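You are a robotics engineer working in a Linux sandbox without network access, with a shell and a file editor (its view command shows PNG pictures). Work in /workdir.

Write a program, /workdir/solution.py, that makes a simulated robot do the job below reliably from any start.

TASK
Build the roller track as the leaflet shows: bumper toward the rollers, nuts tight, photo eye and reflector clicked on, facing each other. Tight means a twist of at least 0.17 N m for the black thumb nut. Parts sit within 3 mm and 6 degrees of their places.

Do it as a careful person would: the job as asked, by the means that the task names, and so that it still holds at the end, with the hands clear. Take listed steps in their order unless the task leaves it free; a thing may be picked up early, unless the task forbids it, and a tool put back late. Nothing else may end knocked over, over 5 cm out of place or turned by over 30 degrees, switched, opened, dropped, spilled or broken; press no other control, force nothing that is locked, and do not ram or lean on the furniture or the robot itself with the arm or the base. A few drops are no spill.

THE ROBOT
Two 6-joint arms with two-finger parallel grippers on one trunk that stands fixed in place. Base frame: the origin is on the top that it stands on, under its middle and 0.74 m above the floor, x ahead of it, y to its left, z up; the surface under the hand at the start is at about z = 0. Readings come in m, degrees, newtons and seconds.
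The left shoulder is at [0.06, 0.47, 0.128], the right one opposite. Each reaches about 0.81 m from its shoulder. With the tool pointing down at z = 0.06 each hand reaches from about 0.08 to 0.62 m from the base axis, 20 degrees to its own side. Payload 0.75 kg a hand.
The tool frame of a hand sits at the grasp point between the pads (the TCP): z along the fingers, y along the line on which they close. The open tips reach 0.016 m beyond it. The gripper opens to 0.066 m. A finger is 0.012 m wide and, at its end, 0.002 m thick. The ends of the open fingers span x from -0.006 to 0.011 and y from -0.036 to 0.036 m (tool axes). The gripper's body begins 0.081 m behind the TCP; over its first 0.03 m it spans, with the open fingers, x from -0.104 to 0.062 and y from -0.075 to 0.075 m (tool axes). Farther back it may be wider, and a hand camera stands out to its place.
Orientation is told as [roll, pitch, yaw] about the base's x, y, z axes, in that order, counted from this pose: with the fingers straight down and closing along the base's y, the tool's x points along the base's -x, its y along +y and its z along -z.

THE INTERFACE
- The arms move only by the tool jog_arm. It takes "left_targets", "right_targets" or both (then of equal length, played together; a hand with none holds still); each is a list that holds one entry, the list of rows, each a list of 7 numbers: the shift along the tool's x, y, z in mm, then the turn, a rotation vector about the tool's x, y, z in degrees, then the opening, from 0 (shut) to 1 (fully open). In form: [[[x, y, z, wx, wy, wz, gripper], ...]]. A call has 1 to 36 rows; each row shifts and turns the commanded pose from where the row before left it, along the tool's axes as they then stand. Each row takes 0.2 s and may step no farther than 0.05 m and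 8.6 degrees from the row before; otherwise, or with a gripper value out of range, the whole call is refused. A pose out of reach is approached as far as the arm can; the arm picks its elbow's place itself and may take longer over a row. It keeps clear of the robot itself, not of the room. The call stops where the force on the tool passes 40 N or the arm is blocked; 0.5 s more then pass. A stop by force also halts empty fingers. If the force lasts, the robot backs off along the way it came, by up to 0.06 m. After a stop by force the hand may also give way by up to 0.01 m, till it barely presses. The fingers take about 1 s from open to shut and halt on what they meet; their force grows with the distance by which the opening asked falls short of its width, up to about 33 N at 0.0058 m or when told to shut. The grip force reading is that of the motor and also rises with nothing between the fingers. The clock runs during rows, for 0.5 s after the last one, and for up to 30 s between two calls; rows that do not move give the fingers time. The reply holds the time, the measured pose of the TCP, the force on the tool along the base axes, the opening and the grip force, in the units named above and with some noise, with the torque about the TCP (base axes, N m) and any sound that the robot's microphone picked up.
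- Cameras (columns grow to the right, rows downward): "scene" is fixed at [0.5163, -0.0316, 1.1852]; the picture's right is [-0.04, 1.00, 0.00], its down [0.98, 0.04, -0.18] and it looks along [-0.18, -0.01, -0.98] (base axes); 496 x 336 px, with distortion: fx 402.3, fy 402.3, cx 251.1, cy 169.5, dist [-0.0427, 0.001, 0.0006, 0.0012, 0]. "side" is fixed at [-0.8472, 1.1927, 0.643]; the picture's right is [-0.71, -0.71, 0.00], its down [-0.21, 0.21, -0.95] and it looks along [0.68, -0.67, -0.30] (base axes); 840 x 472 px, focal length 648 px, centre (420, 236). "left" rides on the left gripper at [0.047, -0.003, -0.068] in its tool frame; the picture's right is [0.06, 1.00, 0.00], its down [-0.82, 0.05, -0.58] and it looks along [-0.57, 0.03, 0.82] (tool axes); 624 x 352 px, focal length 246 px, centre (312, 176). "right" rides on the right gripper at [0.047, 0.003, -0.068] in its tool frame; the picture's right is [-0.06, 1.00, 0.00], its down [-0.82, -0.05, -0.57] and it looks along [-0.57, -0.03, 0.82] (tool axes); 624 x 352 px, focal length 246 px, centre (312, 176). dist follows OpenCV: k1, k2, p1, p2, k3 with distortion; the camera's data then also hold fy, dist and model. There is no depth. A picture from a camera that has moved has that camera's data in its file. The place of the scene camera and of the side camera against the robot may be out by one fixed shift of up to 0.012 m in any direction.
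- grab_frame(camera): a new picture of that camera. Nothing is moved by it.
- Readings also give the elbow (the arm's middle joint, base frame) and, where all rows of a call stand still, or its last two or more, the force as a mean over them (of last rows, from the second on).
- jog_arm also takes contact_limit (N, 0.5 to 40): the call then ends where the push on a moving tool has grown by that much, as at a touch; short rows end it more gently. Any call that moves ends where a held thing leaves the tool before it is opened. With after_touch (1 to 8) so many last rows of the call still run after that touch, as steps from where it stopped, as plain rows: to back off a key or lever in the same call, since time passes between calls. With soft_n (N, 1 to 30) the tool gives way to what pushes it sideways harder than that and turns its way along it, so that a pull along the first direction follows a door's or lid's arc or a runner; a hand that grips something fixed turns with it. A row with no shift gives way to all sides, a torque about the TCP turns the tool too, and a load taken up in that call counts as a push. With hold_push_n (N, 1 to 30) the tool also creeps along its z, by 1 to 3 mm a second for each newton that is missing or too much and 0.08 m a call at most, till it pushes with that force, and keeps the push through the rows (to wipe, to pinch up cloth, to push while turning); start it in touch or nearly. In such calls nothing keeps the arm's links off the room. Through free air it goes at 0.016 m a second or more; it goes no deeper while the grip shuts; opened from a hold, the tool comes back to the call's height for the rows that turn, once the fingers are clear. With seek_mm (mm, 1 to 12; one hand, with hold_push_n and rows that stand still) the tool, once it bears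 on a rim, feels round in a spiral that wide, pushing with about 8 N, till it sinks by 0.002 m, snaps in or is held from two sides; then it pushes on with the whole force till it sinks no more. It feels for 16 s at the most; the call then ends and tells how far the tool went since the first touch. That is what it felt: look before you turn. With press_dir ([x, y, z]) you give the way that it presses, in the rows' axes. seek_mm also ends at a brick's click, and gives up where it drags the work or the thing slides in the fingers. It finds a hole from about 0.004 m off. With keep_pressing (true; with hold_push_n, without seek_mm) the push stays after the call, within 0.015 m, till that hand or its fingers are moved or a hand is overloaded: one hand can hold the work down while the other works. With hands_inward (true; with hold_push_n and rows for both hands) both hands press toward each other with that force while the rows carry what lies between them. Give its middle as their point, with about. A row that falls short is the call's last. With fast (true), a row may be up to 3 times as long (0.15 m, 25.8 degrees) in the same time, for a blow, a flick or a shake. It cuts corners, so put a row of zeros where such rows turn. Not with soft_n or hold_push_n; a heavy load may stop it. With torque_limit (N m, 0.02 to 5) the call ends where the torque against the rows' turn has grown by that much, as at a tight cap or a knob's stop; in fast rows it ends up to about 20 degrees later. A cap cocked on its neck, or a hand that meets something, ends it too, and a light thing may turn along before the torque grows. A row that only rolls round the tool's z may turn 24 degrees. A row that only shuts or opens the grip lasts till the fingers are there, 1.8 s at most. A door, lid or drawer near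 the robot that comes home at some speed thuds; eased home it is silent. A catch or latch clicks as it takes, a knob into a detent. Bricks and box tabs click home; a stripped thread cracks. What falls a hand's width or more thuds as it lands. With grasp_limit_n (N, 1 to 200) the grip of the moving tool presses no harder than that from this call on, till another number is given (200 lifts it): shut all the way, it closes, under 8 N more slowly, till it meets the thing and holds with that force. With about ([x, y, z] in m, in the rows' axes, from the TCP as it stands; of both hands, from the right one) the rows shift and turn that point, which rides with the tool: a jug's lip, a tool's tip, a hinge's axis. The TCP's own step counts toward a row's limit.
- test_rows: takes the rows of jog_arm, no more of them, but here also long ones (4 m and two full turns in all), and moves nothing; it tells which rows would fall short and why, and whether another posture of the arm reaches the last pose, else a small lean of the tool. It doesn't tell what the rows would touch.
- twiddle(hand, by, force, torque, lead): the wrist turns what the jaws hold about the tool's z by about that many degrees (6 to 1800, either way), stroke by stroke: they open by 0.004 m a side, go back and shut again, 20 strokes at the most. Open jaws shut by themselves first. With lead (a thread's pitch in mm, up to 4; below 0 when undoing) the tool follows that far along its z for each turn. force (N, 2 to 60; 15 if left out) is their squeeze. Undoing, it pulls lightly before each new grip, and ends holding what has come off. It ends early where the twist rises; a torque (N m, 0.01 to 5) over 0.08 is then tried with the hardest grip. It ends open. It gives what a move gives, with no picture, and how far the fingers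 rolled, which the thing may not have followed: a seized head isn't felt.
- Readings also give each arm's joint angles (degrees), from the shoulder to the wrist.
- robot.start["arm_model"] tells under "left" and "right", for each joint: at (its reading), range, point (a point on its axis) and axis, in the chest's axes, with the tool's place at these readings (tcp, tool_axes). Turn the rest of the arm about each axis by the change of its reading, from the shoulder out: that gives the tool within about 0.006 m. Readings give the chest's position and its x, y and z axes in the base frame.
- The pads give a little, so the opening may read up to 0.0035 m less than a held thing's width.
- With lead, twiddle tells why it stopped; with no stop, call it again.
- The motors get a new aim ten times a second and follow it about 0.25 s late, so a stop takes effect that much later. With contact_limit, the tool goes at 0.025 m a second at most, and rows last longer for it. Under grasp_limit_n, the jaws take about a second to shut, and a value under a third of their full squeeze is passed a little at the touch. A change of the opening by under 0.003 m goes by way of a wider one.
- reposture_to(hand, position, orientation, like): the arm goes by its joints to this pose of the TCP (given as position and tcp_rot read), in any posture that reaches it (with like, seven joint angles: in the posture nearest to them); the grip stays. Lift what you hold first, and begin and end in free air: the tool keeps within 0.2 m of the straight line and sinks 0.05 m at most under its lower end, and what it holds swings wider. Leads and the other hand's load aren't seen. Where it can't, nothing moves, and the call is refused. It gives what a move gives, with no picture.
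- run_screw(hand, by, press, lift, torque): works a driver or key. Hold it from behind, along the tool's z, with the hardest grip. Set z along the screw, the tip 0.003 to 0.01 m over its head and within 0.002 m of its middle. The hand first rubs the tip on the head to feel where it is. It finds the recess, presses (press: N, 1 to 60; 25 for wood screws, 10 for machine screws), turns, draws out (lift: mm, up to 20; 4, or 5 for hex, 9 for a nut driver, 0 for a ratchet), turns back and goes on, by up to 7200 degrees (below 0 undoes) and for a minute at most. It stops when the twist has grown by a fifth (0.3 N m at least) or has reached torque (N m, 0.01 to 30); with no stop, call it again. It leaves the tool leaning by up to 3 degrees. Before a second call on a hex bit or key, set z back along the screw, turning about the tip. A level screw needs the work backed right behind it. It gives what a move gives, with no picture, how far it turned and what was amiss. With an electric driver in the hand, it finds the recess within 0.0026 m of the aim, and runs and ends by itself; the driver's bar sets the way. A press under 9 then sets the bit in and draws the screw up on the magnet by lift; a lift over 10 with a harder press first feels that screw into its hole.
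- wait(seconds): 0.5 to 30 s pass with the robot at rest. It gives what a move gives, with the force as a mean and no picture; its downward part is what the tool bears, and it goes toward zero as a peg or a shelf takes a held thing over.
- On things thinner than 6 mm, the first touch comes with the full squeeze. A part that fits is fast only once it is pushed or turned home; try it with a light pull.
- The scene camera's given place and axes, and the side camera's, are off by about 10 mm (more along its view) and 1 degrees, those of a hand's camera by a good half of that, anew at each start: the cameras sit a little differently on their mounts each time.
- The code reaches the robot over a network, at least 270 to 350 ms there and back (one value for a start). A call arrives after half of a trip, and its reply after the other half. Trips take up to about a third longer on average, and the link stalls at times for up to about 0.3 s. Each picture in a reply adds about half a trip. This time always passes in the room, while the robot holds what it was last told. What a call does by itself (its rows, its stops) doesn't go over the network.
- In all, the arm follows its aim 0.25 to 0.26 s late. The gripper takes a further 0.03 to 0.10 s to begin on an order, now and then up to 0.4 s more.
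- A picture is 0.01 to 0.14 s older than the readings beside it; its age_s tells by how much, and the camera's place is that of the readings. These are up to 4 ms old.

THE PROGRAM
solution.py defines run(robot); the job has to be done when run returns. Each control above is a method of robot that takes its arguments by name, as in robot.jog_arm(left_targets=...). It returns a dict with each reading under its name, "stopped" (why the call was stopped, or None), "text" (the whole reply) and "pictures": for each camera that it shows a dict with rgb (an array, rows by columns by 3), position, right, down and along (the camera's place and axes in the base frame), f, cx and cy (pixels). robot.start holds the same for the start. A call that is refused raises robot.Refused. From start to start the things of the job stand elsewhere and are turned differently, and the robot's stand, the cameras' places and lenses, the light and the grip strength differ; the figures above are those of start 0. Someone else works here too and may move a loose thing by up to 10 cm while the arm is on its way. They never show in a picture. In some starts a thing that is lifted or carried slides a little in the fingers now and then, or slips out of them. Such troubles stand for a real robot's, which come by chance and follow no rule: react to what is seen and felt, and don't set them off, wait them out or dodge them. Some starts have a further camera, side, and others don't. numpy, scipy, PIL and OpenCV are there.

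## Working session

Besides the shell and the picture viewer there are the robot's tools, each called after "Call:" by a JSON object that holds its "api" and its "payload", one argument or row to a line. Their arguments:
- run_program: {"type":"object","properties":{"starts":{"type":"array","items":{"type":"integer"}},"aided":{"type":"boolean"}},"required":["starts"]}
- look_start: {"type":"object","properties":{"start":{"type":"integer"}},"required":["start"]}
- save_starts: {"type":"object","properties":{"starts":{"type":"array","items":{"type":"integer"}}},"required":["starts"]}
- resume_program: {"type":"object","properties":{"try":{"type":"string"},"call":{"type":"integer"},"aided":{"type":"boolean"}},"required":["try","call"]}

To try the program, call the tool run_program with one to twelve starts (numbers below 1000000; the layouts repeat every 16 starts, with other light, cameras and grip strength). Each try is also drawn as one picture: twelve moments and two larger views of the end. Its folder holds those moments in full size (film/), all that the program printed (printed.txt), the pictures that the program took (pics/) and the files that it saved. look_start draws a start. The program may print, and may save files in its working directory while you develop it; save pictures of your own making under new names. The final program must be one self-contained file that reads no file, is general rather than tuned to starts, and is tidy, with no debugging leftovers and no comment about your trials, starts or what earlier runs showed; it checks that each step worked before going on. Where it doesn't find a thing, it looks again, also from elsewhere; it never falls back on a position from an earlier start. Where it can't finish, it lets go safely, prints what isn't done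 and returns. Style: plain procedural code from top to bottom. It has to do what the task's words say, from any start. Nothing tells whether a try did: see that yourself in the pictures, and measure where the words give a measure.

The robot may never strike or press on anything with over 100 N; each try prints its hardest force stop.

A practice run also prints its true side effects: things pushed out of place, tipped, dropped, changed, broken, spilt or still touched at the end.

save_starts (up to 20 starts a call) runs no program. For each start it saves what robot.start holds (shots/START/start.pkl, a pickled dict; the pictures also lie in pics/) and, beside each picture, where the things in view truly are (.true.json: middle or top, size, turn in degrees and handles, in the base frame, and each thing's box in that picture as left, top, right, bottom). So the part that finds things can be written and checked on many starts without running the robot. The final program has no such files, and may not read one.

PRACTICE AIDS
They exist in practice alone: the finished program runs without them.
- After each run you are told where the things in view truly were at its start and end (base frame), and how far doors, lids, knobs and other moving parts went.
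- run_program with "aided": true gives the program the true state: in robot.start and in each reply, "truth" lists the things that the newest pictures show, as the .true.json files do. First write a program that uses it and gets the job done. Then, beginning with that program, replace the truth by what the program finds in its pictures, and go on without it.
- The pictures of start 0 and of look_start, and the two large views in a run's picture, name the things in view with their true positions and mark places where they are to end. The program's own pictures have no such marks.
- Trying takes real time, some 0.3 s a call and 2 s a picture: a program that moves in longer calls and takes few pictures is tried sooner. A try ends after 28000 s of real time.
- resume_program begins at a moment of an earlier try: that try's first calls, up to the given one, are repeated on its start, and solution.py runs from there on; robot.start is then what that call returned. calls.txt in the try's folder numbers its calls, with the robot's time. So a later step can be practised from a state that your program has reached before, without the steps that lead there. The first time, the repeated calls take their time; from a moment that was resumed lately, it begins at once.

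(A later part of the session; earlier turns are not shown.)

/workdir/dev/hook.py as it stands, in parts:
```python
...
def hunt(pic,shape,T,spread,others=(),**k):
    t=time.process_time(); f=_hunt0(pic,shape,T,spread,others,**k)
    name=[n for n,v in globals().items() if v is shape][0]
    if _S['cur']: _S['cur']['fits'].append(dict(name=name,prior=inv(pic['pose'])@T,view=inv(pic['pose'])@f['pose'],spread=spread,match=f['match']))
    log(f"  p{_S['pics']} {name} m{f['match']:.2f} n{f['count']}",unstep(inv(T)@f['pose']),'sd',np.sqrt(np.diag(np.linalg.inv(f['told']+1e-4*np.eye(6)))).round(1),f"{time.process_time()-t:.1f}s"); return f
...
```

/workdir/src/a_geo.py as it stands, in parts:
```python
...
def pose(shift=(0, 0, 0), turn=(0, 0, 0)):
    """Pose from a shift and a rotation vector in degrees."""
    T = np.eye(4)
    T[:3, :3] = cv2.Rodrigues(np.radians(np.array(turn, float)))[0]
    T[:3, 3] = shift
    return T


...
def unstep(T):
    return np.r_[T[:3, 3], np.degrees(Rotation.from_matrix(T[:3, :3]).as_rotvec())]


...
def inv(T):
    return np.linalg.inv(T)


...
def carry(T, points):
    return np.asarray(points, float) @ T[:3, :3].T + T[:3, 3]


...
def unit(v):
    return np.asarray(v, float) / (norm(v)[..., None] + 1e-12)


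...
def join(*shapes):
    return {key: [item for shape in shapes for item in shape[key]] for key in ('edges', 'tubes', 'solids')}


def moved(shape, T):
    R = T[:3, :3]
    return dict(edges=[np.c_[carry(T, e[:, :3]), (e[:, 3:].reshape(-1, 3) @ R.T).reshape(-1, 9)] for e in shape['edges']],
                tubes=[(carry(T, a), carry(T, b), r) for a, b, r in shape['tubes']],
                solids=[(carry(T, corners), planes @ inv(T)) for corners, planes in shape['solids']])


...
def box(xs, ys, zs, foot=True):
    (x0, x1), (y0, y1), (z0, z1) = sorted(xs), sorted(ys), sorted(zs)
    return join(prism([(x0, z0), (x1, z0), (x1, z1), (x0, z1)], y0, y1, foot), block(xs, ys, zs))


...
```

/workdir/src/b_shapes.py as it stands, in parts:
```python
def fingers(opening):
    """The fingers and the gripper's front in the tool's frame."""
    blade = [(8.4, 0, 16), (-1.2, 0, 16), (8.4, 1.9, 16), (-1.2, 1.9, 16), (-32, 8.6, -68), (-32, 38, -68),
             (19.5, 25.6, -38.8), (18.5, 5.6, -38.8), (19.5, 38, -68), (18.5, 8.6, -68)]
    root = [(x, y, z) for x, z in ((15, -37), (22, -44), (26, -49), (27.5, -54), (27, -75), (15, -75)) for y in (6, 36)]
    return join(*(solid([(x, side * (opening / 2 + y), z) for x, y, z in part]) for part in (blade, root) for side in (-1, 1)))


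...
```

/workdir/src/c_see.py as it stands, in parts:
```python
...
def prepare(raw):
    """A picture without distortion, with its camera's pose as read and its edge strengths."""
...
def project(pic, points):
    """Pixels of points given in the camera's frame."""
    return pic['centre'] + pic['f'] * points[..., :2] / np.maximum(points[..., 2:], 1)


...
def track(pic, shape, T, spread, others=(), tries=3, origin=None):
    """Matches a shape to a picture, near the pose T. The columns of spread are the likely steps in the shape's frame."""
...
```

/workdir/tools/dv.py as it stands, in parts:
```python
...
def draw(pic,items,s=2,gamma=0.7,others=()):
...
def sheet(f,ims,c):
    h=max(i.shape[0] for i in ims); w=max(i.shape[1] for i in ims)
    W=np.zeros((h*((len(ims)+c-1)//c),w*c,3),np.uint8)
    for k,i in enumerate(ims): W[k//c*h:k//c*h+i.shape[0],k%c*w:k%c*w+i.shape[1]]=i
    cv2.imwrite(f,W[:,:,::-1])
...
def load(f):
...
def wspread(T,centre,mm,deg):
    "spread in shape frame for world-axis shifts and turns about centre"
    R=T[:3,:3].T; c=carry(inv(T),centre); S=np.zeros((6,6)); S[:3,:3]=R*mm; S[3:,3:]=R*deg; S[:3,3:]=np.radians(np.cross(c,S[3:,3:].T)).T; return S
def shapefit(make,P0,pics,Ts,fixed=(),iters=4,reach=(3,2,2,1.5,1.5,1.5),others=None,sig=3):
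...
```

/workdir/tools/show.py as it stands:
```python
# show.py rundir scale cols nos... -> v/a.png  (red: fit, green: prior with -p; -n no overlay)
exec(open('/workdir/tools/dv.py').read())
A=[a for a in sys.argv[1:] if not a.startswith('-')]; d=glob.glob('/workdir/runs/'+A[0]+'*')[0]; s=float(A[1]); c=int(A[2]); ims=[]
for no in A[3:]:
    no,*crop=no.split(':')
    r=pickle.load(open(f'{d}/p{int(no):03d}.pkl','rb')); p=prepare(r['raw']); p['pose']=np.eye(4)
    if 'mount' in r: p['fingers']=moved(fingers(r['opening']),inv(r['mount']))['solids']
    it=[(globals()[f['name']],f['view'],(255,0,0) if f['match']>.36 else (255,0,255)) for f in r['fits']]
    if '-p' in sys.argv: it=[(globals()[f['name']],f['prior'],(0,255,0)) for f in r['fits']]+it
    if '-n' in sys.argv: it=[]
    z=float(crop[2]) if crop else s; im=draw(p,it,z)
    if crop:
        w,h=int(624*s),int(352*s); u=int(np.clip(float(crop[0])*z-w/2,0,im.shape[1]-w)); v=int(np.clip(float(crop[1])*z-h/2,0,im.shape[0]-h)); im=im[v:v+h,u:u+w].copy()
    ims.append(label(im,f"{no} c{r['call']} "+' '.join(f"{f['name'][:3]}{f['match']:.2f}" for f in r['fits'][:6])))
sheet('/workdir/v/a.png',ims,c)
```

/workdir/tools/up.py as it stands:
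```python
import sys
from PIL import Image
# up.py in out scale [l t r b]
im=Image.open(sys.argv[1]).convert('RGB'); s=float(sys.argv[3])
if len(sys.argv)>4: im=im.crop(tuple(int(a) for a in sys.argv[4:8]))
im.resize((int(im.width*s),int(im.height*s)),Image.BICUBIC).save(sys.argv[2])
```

View /workdir/v/a.png

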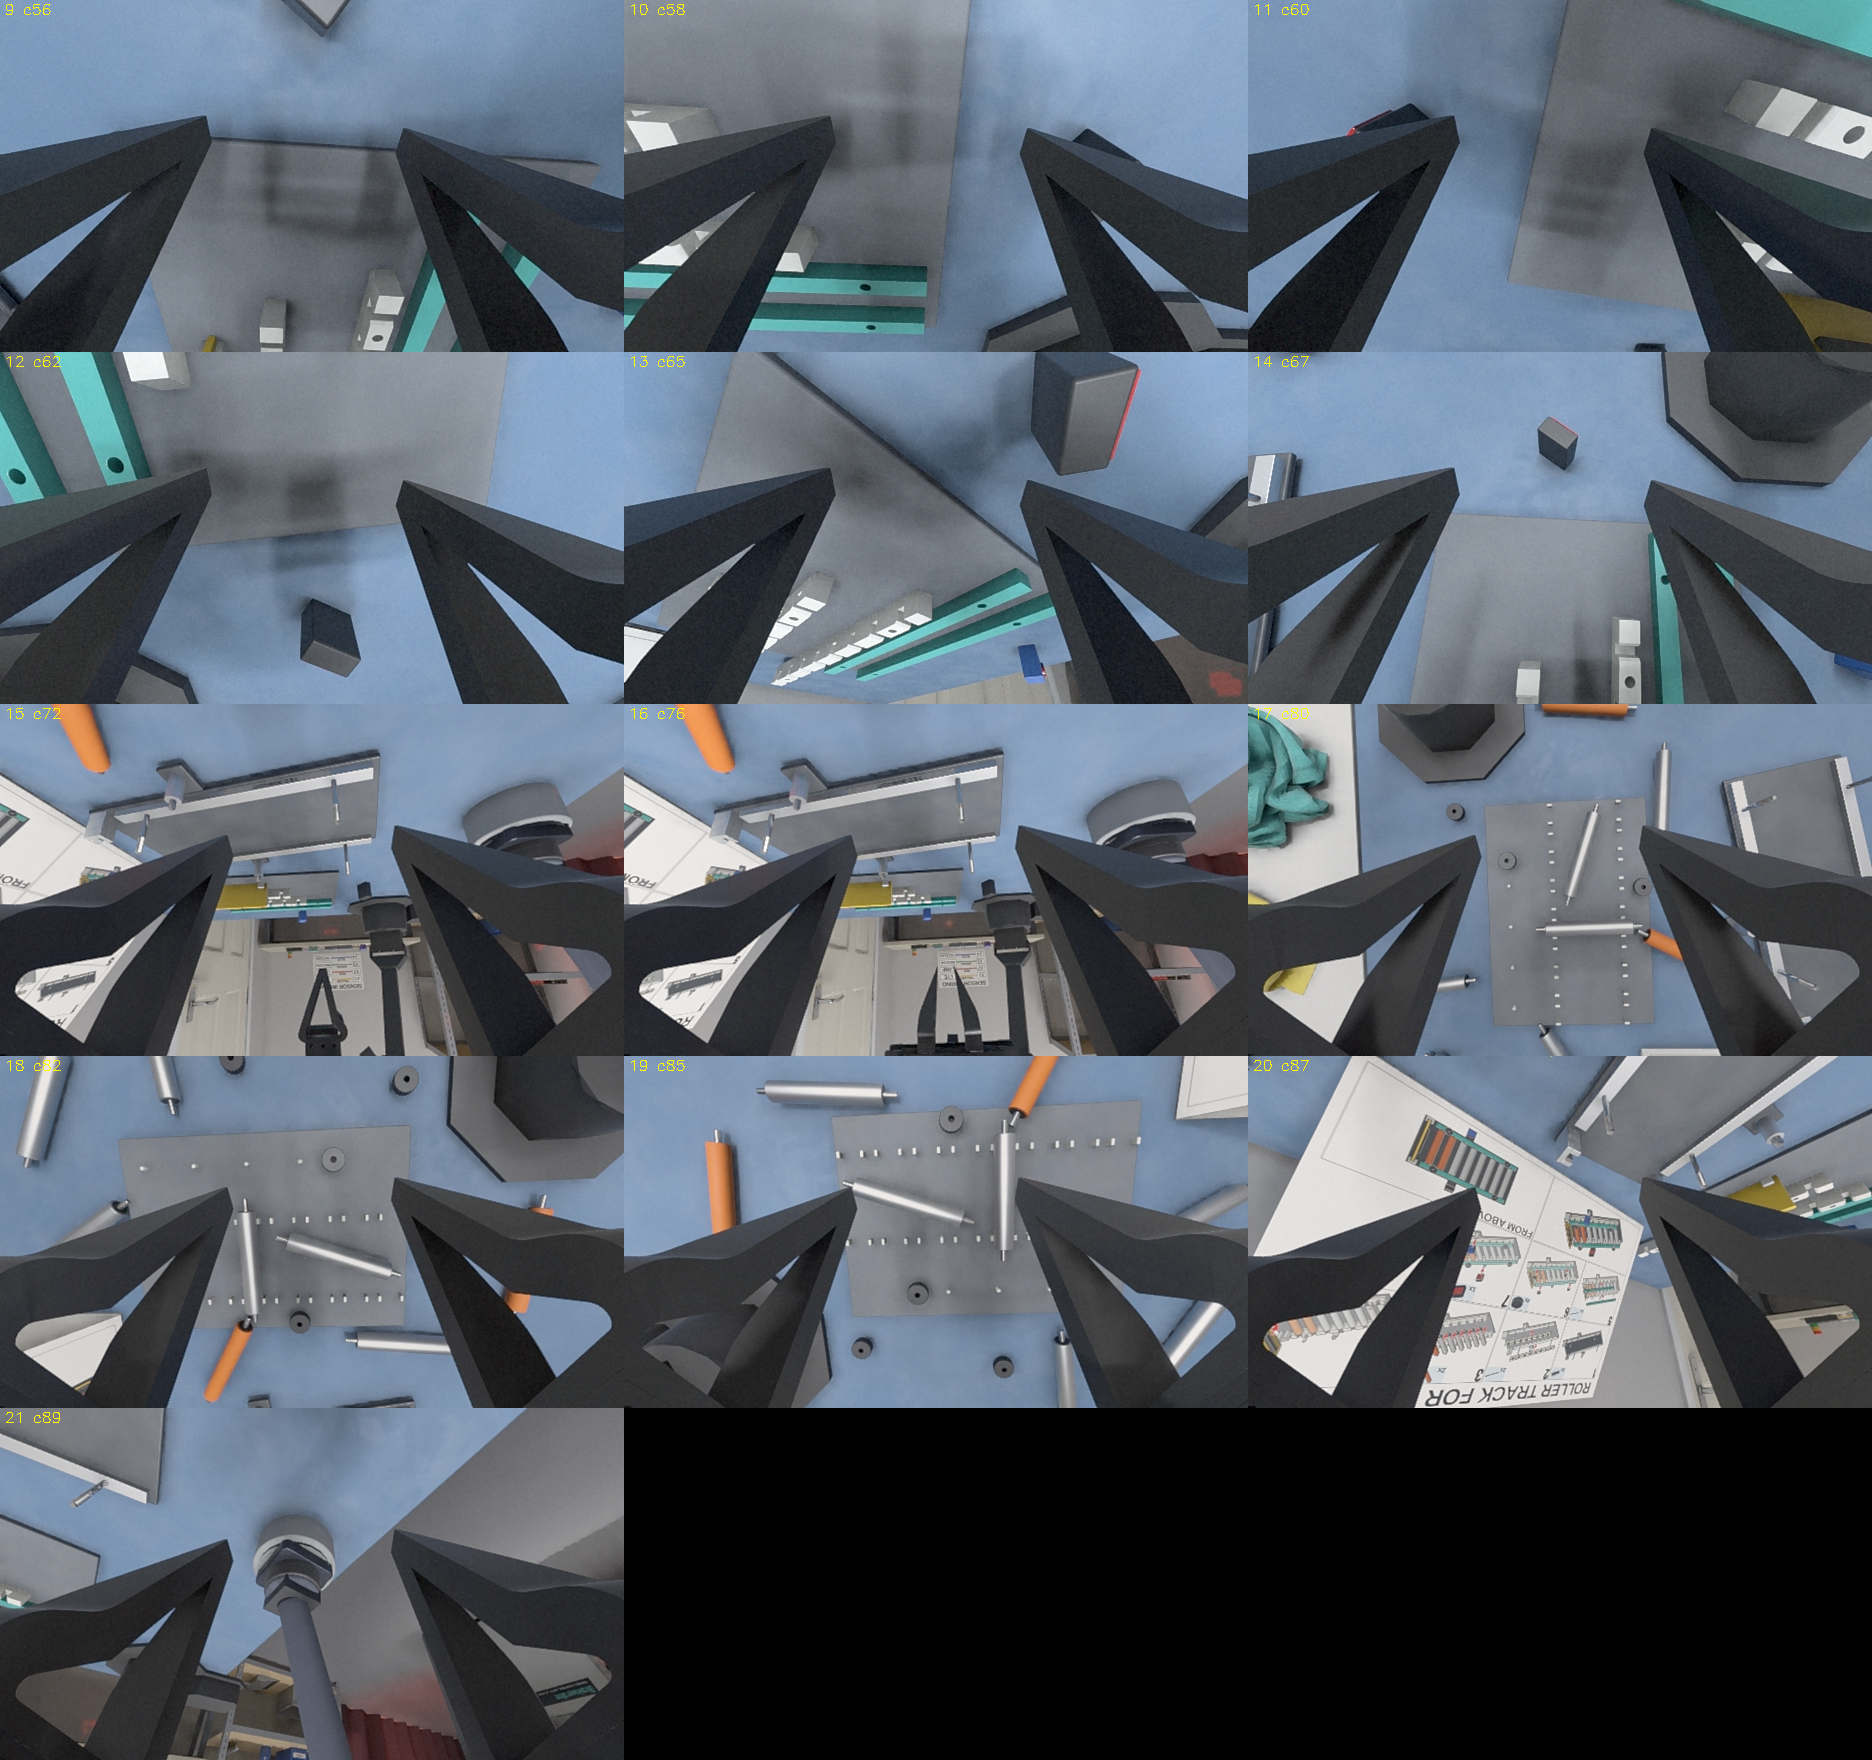

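```bash
cd /workdir; cat tools/grid.py tools/sheet.py tools/tr.py; ls shots/0 shots/0/pics; ls v | head -50; python - <<'E'
import json,glob
t=json.load(open(glob.glob('shots/0/pics/*scene.true.json')[0]))
print(json.dumps(t)[:3000])
E
```

```text
import numpy as np, cv2
def grid(rgb,box,s,gamma=0.6,step=10):
    l,t,r,b=box
    im=(255*(rgb[t:b,l:r]/255.)**gamma).astype(np.uint8)
    im=cv2.resize(im,None,fx=s,fy=s,interpolation=cv2.INTER_CUBIC)
    for u in range((l+step-1)//step*step,r,step):
        x=int((u-l+0.5)*s); cv2.line(im,(x,0),(x,8),(255,255,0),1); cv2.putText(im,str(u),(x-10,20),0,0.35,(255,255,0))
        for v in range((t+step-1)//step*step,b,step): cv2.circle(im,(x,int((v-t+.5)*s)),1,(255,0,0),-1)
    for v in range((t+step-1)//step*step,b,step):
        y=int((v-t+0.5)*s); cv2.putText(im,str(v),(2,y+4),0,0.35,(255,255,0))
    return im
def save(f,im): cv2.imwrite(f,im[:,:,::-1])
import sys,pickle
from PIL import Image,ImageDraw
# sheet.py log out scale cols idx...
L=pickle.load(open(sys.argv[1],'rb')); s=float(sys.argv[3]); c=int(sys.argv[4]); idx=[int(a) for a in sys.argv[5:]]
w,h=int(624*s),int(352*s)
W=Image.new('RGB',(w*c,h*((len(idx)+c-1)//c)))
for k,i in enumerate(idx):
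    im=Image.fromarray(L[i]['pic']['rgb']).resize((w,h),Image.BICUBIC); ImageDraw.Draw(im).text((4,4),f"{i} {L[i]['tag']}",fill=(255,255,0))
    W.paste(im,((k%c)*w,(k//c)*h))
W.save(sys.argv[2])
import json,glob,sys
for s in sys.argv[1:]:
    seen={}
    for f in sorted(glob.glob(f'shots/{s}/pics/*.true.json')):
        for t in json.load(open(f))['things']:
            seen[(t['name'],tuple(t['centre']))]=t
    print('start',s)
    for k,t in sorted(seen.items()): print('  ',{a:b for a,b in t.items() if a!='box'})
shots/0:
pics
start.pkl

shots/0/pics:
000_left.json
000_left.png
000_left.true.json
000_right.json
000_right.png
000_right.true.json
000_scene.json
000_scene.png
000_scene.true.json
000_side.json
000_side.png
000_side.true.json
a.png
b.png
c.png
g0.png
g1.png
g2.png
g3.png
{"time_s": 0.0, "things": [{"name": "roller track bed", "centre": [0.335, -0.007, 0.033], "size": [0.327, 0.22, 0.066], "yaw": 9.0, "tilt": 0, "foot_top_z": [0.0, 0.066], "box": [224, 121, 297, 240]}, {"name": "white bearing strip", "centre": [0.426, 0.314, 0.018], "size": [0.285, 0.014, 0.02], "yaw": 178.0, "tilt": 0, "foot_top_z": [0.008, 0.028], "box": [370, 165, 380, 269]}, {"name": "teal guide rail", "centre": [0.36, 0.393, 0.014], "size": [0.285, 0.014, 0.012], "yaw": 0.0, "tilt": 0, "foot_top_z": [0.008, 0.02], "box": [398, 145, 406, 245]}, {"name": "white bearing strip", "centre": [0.458, 0.251, 0.018], "size": [0.285, 0.014, 0.02], "yaw": 0.0, "tilt": 0, "foot_top_z": [0.008, 0.028], "box": [349, 175, 356, 279]}, {"name": "teal guide rail", "centre": [0.36, 0.348, 0.014], "size": [0.285, 0.014, 0.012], "yaw": 0.0, "tilt": 0, "foot_top_z": [0.008, 0.02], "box": [383, 144, 390, 244]}, {"name": "steel roller", "centre": [0.275, -0.299, 0.018], "size": [0.02, 0.138, 0.02], "yaw": -110.0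, "tilt": 11, "foot_top_z": [0.006, 0.03], "box": [151, 132, 173, 175]}, {"name": "steel roller", "centre": [0.201, -0.189, 0.01], "size": [0.02, 0.138, 0.02], "yaw": 85.0, "tilt": 0, "foot_top_z": [0.0, 0.02], "box": [196, 108, 209, 154]}, {"name": "steel roller", "centre": [0.573, -0.467, 0.01], "size": [0.02, 0.138, 0.02], "yaw": 151.0, "tilt": 0, "foot_top_z": [0.0, 0.02], "box": [73, 241, 114, 269]}, {"name": "steel roller", "centre": [0.371, -0.294, 0.018], "size": [0.02, 0.138, 0.02], "yaw": 0.0, "tilt": 5, "foot_top_z": [0.007, 0.029], "box": [136, 181, 185, 190]}, {"name": "steel roller", "centre": [0.56, -0.332, 0.01], "size": [0.02, 0.138, 0.02], "yaw": -57.0, "tilt": 101, "foot_top_z": [-0.002, 0.023], "box": [130, 230, 154, 276]}, {"name": "steel roller", "centre": [0.446, -0.519, 0.01], "size": [0.02, 0.138, 0.02], "yaw": -173.0, "tilt": 0, "foot_top_z": [0.0, 0.02], "box": [56, 203, 105, 213]}, {"name": "orange brake roller", "centre": [0.074, -0.285, 0.01], "size": [0.02, 0.138, 0.02], "yaw": 172.0, "tilt": 0, "foot_top_z": [0.0, 0.02], "box": [161, 82, 196, 95]}, {"name": "orange brake roller", "centre": [0.411, -0.171, 0.014], "size": [0.02, 0.138, 0.02], "yaw": 178.0, "tilt": 99, "foot_top_z": [-0.003, 0.031], "box": [182, 188, 224, 215]}, {"name": "yellow end stop", "centre": [0.426, 0.208, 0.034], "size": [0.012, 0.136, 0.052], "yaw": -90.0, "tilt": 0, "foot_top_z": [0.008, 0.06], "box": [335, 188, 343, 239]}, {"name": "black thumb nut", "centre": [0.207, -0.469, 0.007], "size": [0.024, 0.024, 0.013], "yaw": 162.0, "tilt": 0, "foot_top_z": [0.0, 0.013], "box": [103, 124, 112, 132]}, {"name": "black thumb nut", "centre": [0.321, -0.222, 0.015], "size": [0.024, 0.024, 0.013], "yaw": -150.0, "tilt": 0, "foot_top_z": [0.008, 0.021], "box": [183, 165, 192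, 175]}]}
```

View /workdir/start0/pics/000_scene.png

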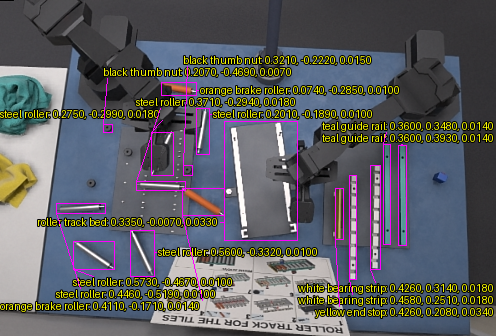

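```bash
cd /workdir; python - <<'E'
import json,glob,numpy as np,cv2
A={}
for s in range(16):
    seen={}
    for f in sorted(glob.glob(f'shots/{s}/pics/*.true.json')):
        for t in json.load(open(f))['things']: seen[(t['name'],tuple(t['centre']))]=t
    for t in seen.values(): A.setdefault(t['name'],[]).append(t['centre']+[t['yaw'],t['tilt'],s])
for k,v in A.items():
    v=np.array(v); print(k,len(v),v[:,:3].min(0),v[:,:3].max(0))
ims=[cv2.resize(cv2.imread(f'shots/{s}/pics/000_scene.png'),(496,336)) for s in range(16)]
for s,i in enumerate(ims): cv2.putText(i,str(s),(4,16),0,.6,(0,255,255),2)
cv2.imwrite('v/a.png',np.vstack([np.hstack(ims[k*4:k*4+4]) for k in range(4)]))
E
```

```text
roller track bed 16 [ 0.23  -0.066  0.033] [0.338 0.054 0.033]
white bearing strip 32 [0.302 0.218 0.007] [0.458 0.503 0.018]
teal guide rail 32 [0.104 0.087 0.006] [0.397 0.551 0.014]
steel roller 96 [-0.015 -0.587  0.01 ] [0.647 0.065 0.019]
orange brake roller 32 [-0.01  -0.461  0.01 ] [ 0.654 -0.058  0.018]
yellow end stop 16 [0.368 0.155 0.034] [0.426 0.302 0.034]
black thumb nut 32 [ 0.046 -0.541  0.007] [ 0.622 -0.102  0.015]
```

View /workdir/v/a.png

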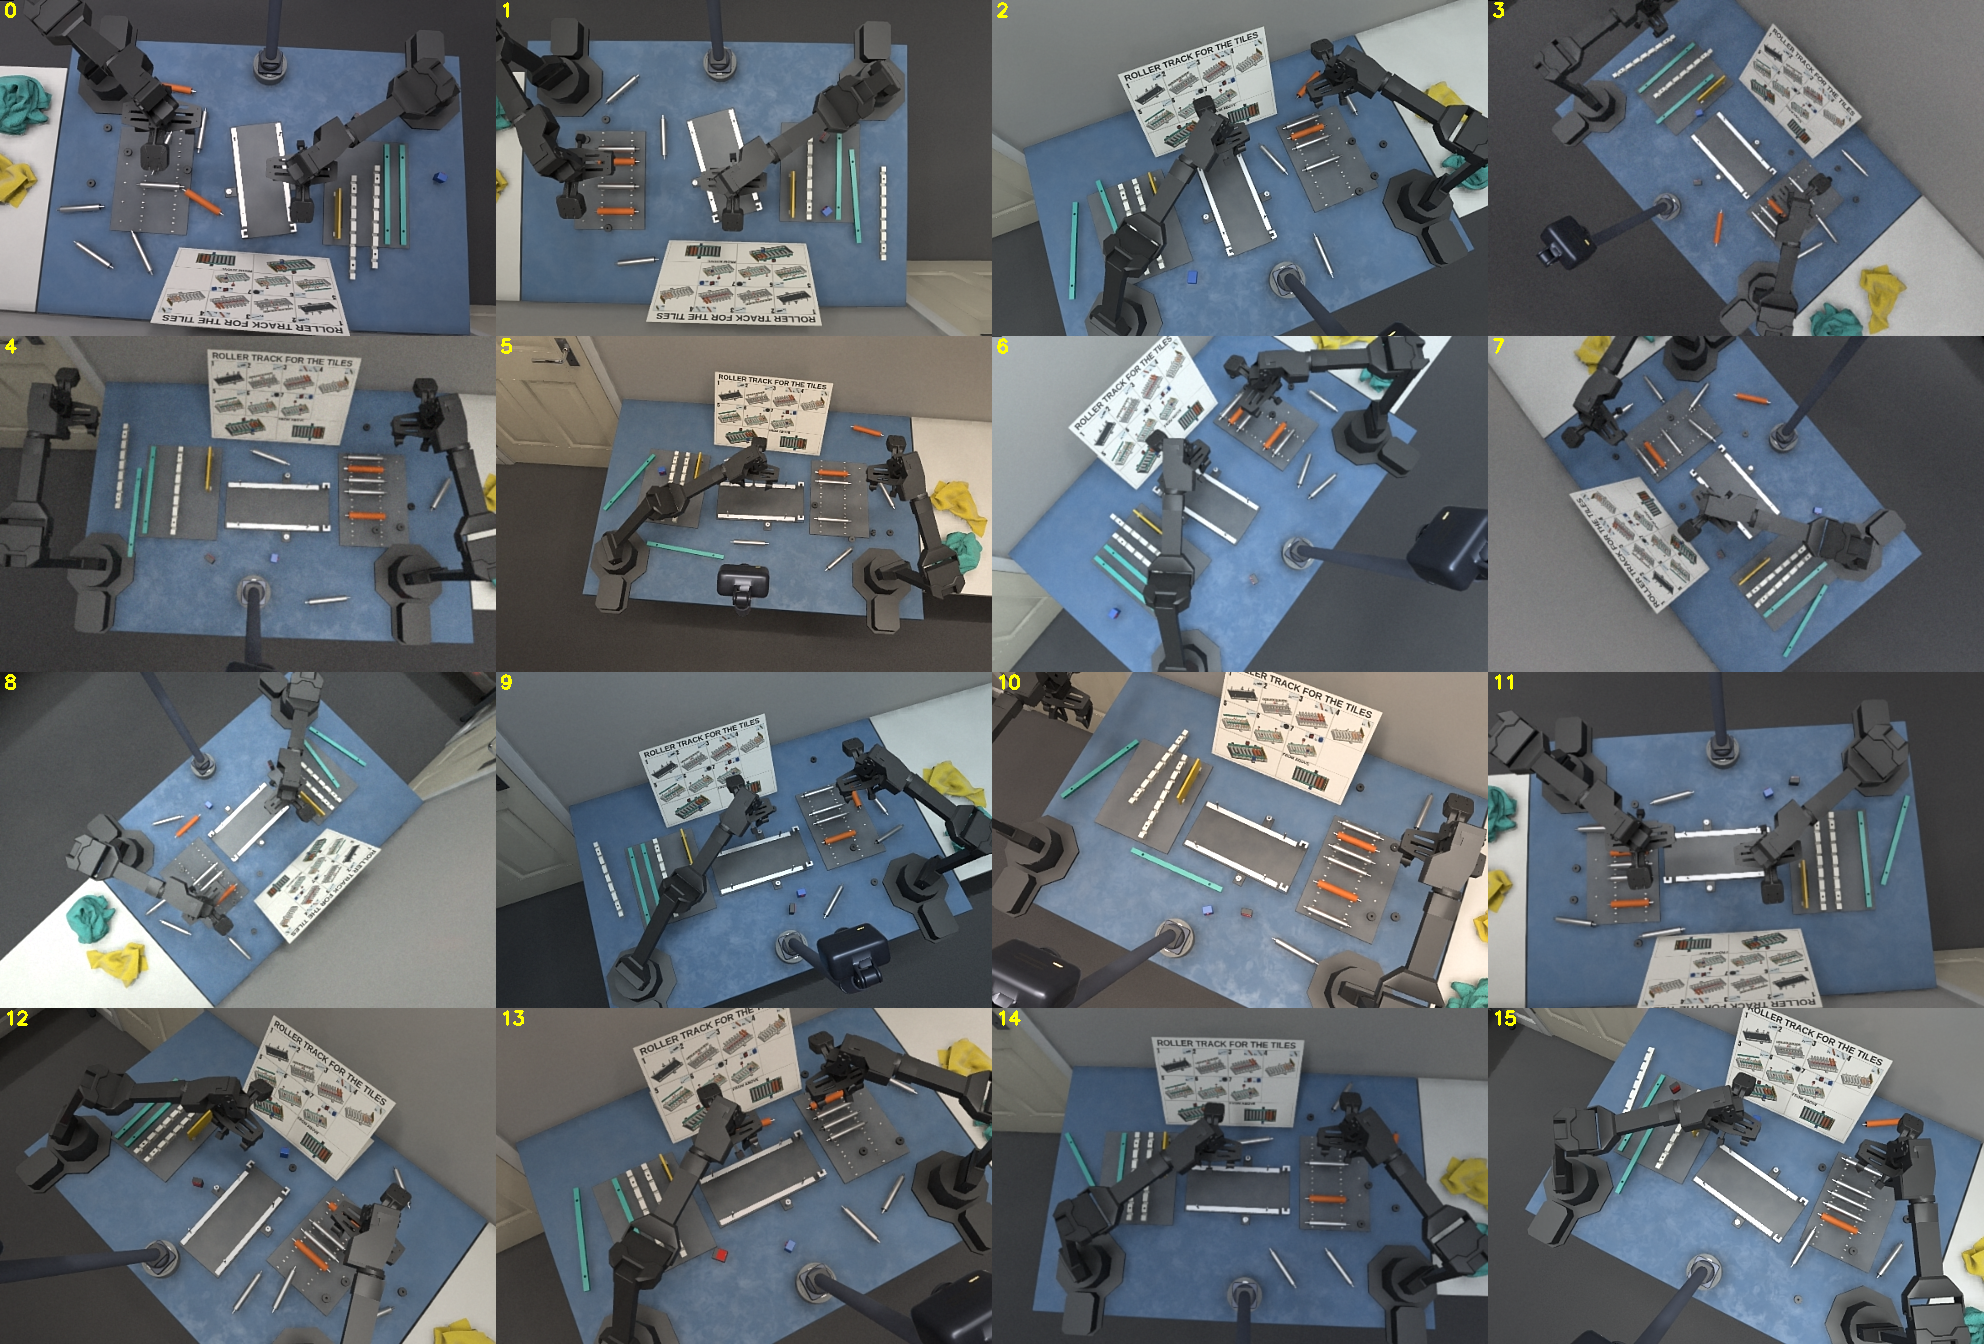

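```bash
cd /workdir; cat >> tools/dv.py <<'E'
def loadp(run,no):
    d=glob.glob('/workdir/runs/'+run+'*')[0]; r=pickle.load(open(f'{d}/p{int(no):03d}.pkl','rb')); p=prepare(r['raw']); p['no']=no; p['rec']=r
    if 'mount' in r: p.update(pose=r['pose'],hand=r['hand'],fingers=moved(fingers(r['opening']),inv(r['mount']))['solids'])
    return p
def ray(p,u,v): return p['pose'][:3,:3]@np.r_[(np.array([u,v])-p['centre'])/p['f'],1]
def ground(p,u,v,z=0): r=ray(p,u,v); o=p['pose'][:3,3]; return o+r*(z-o[2])/r[2]
def tri(*obs):
    A=np.zeros((3,3)); b=np.zeros(3)
    for p,u,v in obs: r=unit(ray(p,u,v)); M=np.eye(3)-np.outer(r,r); A+=M; b+=M@p['pose'][:3,3]
    return np.linalg.solve(A,b)
E
python tools/show.py 012 1 3 12:330:285:5 13:460:60:3 14:310:92:6 -n
python - <<'E'
exec(open('/workdir/tools/dv.py').read())
P={k:loadp('012',k) for k in (9,10,11,12,13,14,20,21)}
print(tri((P[12],330,285),(P[13],455,60),(P[14],310,92)))
for uv in ((449,25),(514,15),(486,114),(437,122)): print(ground(P[13],*uv,36))
E
```

```text
[143.49 260.29  21.63]
[141.24 243.31  36.  ]
[129.44 252.71  36.  ]
[144.6  276.49  36.  ]
[156.86 267.91  36.  ]
```

View /workdir/v/a.png

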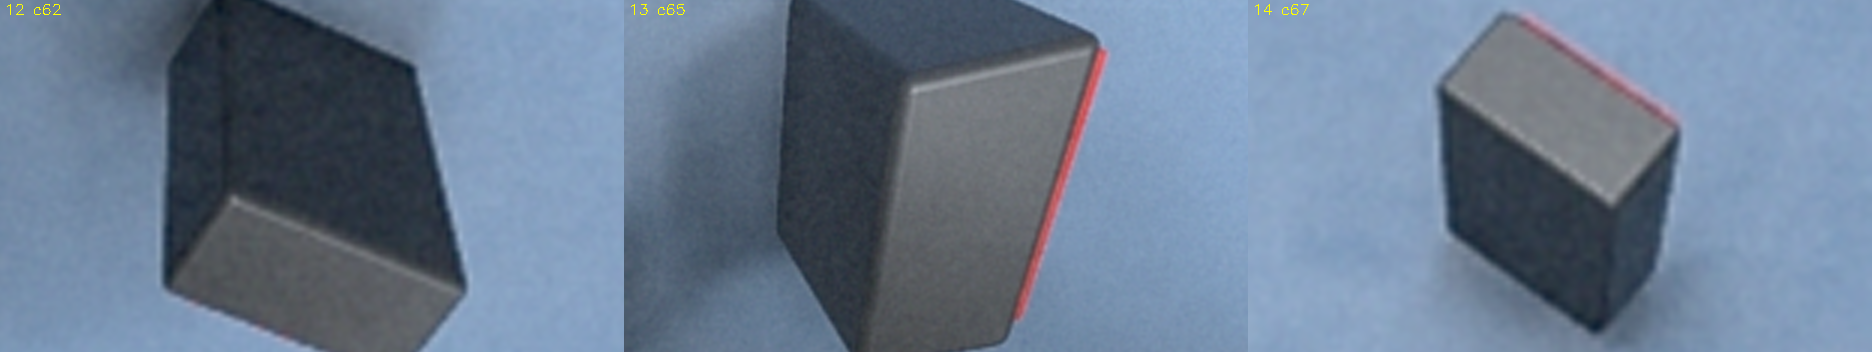

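```bash
cd /workdir; python - <<'E'
exec(open('/workdir/tools/dv.py').read())
P=[loadp('012',k) for k in (12,13,14)]
def make(p): return join(box((-p['a'],p['a']),(-p['b'],p['b']),(0,p['h'])),box((p['a'],p['d']),(-p['w'],p['w']),(p['z0'],p['z1'])))
P0=dict(a=7.5,b=14.5,h=36,d=9,w=13,z0=12,z1=34)
T=pose((143,260,0),(0,0,145))
Ts=[track(p,make(P0),T,wspread(T,T[:3,3],np.array([3,3,1]),np.array([.5,.5,3])),tries=6)['pose'] for p in P]
for t in Ts: print(unstep(inv(T)@t))
p,Ts=shapefit(make,P0,P,Ts,fixed=('b','z0'),iters=6)
for t in Ts: print(unstep(inv(T)@t))
ims=[]
for q,t in zip(P,Ts):
    im=draw(q,[(make(p),t)],4); c=project(q,carry(inv(q['pose']),t[:3,3]+[0,0,18]))*4; u=int(np.clip(c[0]-312,0,im.shape[1]-624)); v=int(np.clip(c[1]-250,0,im.shape[0]-500)); ims.append(im[v:v+500,u:u+624].copy())
sheet('v/a.png',ims,3)
# leaflet corners, start 0
S=pickle.load(open('shots/0/start.pkl','rb')); print(S['pictures'].keys())
E
python tools/up.py shots/0/pics/000_side.png v/b.png 2
```

```text
[ 0.43 -0.26 -0.84 -0.01 -0.37 -0.06]
[ 0.22 -0.68 -0.27  0.16 -0.01 -1.25]
[ 0.06  1.1   0.13 -0.06 -0.1   0.25]
a=7.58(0.08) h=35.33(0.62) d=7.79(0.17) w=14.39(0.12) z1=35.11(0.60) [0.79 0.56 0.75]
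[ 0.39 -0.3  -0.54 -0.34  0.05 -0.11]
[-0.1  -0.18  0.35  1.19  0.52 -0.4 ]
[-0.14  0.91  0.88 -0.38  0.27  0.19]
dict_keys(['scene', 'right', 'left', 'side'])
```

View /workdir/v/a.png

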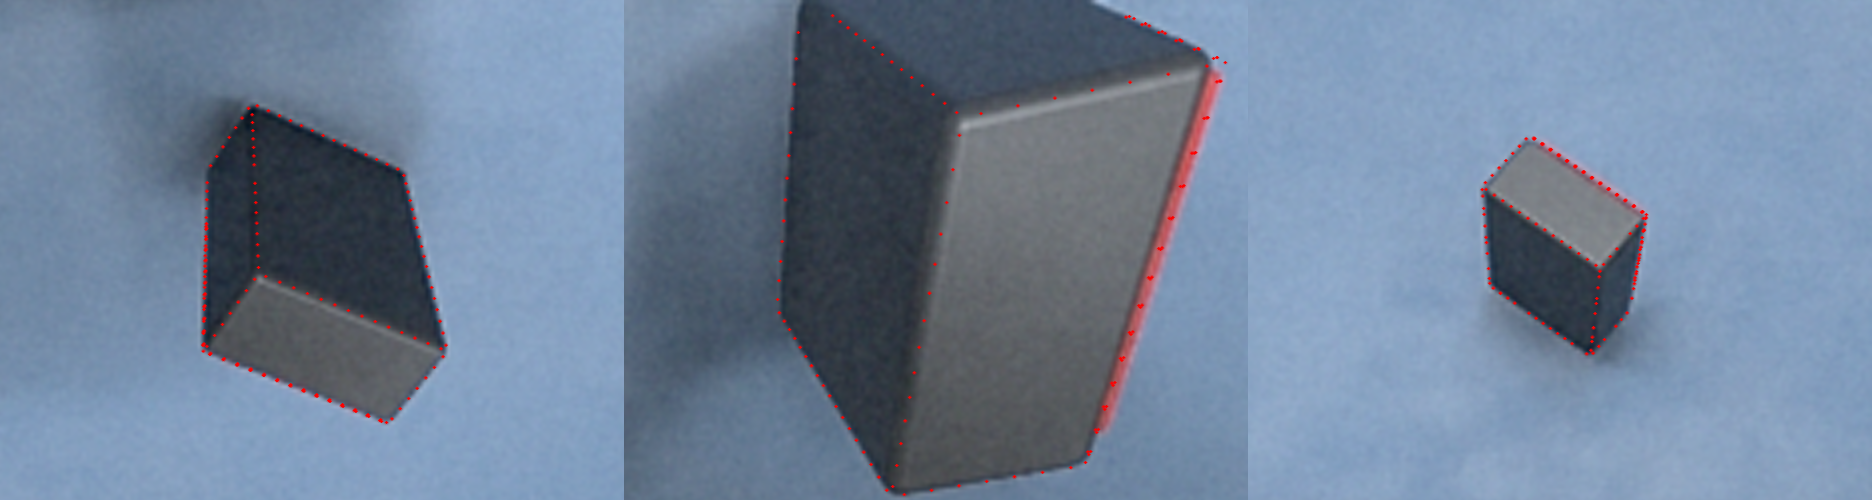

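View /workdir/v/b.png

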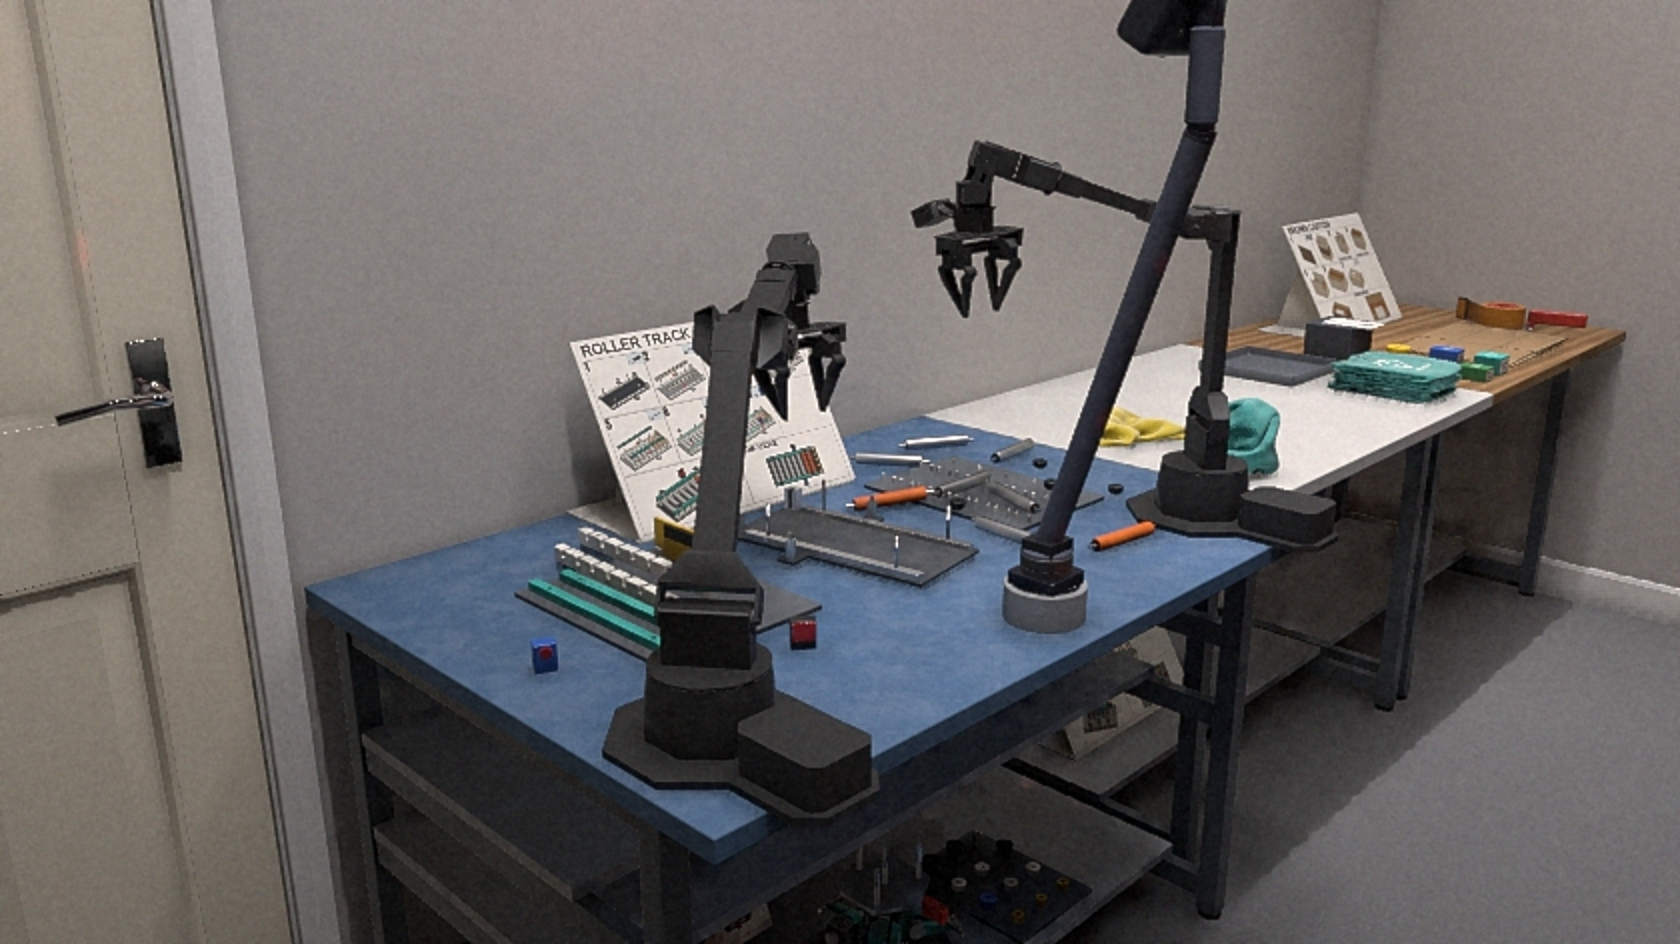

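```bash
cd /workdir; cat > dev/leaf.py <<'E'
exec(open('/workdir/tools/dv.py').read())
def pics(s): return {k:prepare(v) for k,v in pickle.load(open(f'shots/{s}/start.pkl','rb'))['pictures'].items()}
P=pics(0); a,b=P['scene'],P['side']
print(tri((a,333,258),(b,319,270)),tri((a,182,248),(b,427.5,239)),tri((a,352,338),(b,285,171)))
print(ground(a,333,258),ground(a,182,248),ground(b,319,270),ground(b,427.5,239))
print('pole foot',ground(b,522,308),ground(a,270,67,40))
print('wall',ground(b,153,293),ground(b,460,208),ground(b,358,418))
def make(p): return box((0,1.5),(-p['w'],p['w']),(0,p['h']))
PP=[];Ts=[]
for s in (0,2,3,4,5,9,10,14):
    a=pics(s)['scene']; best=None
    for x in (500,540,580):
        T=pose((x,0,0))@pose(turn=(0,25,0)); f=hunt(a,make(dict(w=200,h=280)),T,wspread(T,T[:3,3],np.array([20,25,8]),np.array([1,5,4])))
        if best is None or f['match']>best['match']: best=f
    print(s,round(best['match'],2),unstep(best['pose'])); PP.append(a); Ts.append(best['pose'])
sheet('v/a.png',[draw(a,[(make(dict(w=200,h=280)),T)],1) for a,T in zip(PP,Ts)],4)
for s in range(16): print(s,pics(s)['scene']['pose'][:3,3])
E
python dev/leaf.py
```

```text
[543.93 203.31   7.46] [ 537.16 -227.15    0.86] [703.72 191.65 261.91]
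[545.77 206.92   0.  ] [ 535.27 -229.34    0.  ] [557.62 190.36   0.  ] [ 540.27 -226.38    0.  ]
pole foot [-0.54 -1.38  0.  ] [-15.05   5.75  40.  ]
wall [722.27 591.19   0.  ] [ 719.44 -584.46    0.  ] [-80.17 578.99   0.  ]
0 0.6 [540.09  -1.12   0.51  -0.5   35.11  -1.96]
2 0.66 [502.96  51.96   3.03  -0.06  33.29  -0.32]
3 0.8 [542.67 -30.63   5.06   0.67  37.33  -0.92]
4 0.74 [463.66 -49.97   7.76   0.07  38.73  -1.46]
5 0.64 [522.81 -24.58   4.66   0.38  32.46  -2.51]
9 0.6 [531.23  42.92  -0.1   -0.12  32.13  -0.09]
10 0.6 [570.86 -49.35   1.58  -0.38  29.68  -0.73]
14 0.62 [563.4   61.62   4.65  -0.34  32.61   2.14]
0 [ 516.3  -31.6 1185.2]
1 [ 352.1   86.7 1197. ]
2 [  12.7  131.5 1154.4]
3 [ 192.9 -186.9 1548.4]
4 [  11.    -0.7 1170.2]
5 [-281.1  -20.  1530.9]
6 [  51.3  200.1 1115.4]
7 [ 322.5  166.6 1184.5]
8 [ 440.7 -157.9 1200.5]
9 [-160.3  183.3 1401.7]
10 [ -10.4 -217.1 1190. ]
11 [ 440.9   36.5 1201.7]
12 [  31.1 -301.9 1076.5]
13 [ -30.1  210.5 1131. ]
14 [  69.4    1.9 1163. ]
15 [  63.2  -86.6 1102.7]
```

```bash
cd /workdir; cat > dev/leaf2.py <<'E'
exec(open('/workdir/tools/dv.py').read())
def pics(s): return {k:prepare(v) for k,v in pickle.load(open(f'shots/{s}/start.pkl','rb'))['pictures'].items()}
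def make(p): return box((0,1.5),(-p['w'],p['w']),(0,p['h']))
PP=[];Ts=[]
P0=dict(w=210,h=300)
for s in (0,2,3,4,5,9,10,14):
    a=pics(s)['scene']; best=None
    for x in (470,510,550):
        T=pose((x,0,0))@pose(turn=(0,33,0)); f=hunt(a,make(P0),T,wspread(T,T[:3,3],np.array([20,35,5]),np.array([1,2,3])))
        if best is None or f['match']>best['match']: best=f
    print(s,round(best['match'],2),unstep(best['pose'])); PP.append(a); Ts.append(best['pose'])
p,Ts=shapefit(make,P0,PP,Ts,fixed=('w',),iters=5,sig=10)
for T in Ts: print(unstep(T))
sheet('v/a.png',[draw(a,[(make(p),T)],1,1) for a,T in zip(PP,Ts)],4)
E
python dev/leaf2.py
```

```text
0 0.79 [539.66 -13.04   0.82  -0.4   33.13  -1.87]
2 0.83 [478.26  38.01  11.98   0.05  31.47  -0.2 ]
3 0.81 [543.89 -20.48  -0.12   0.52  31.82  -0.98]
4 0.9 [469.75 -60.84  -9.26   0.43  30.97  -0.95]
5 0.9 [502.47 -36.23   1.5    0.51  32.    -2.38]
9 0.87 [503.04  30.98   7.66  -0.28  32.01  -0.39]
10 0.82 [570.98 -68.56   0.95  -0.29  33.2   -0.64]
14 0.86 [538.95  76.17  13.96  -0.5   30.54   1.91]
h=300.52(1.48) [0.78 0.86 0.83 0.92 0.91 0.89 0.83 0.9 ]
[539.54 -14.28   4.75  -0.61  32.87  -1.99]
[476.87  38.5   15.36   0.42  30.88   0.26]
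[544.2  -20.31  -1.1    0.6   31.7   -0.93]
[470.7  -61.08 -11.46   0.32  30.92  -1.09]
[502.59 -36.39   1.49   0.35  31.7   -2.59]
[501.92  31.38  10.31  -0.17  31.47  -0.21]
[569.49 -68.63   4.02  -0.49  32.45  -0.87]
[537.51  75.9   17.8   -0.72  29.88   1.64]
```

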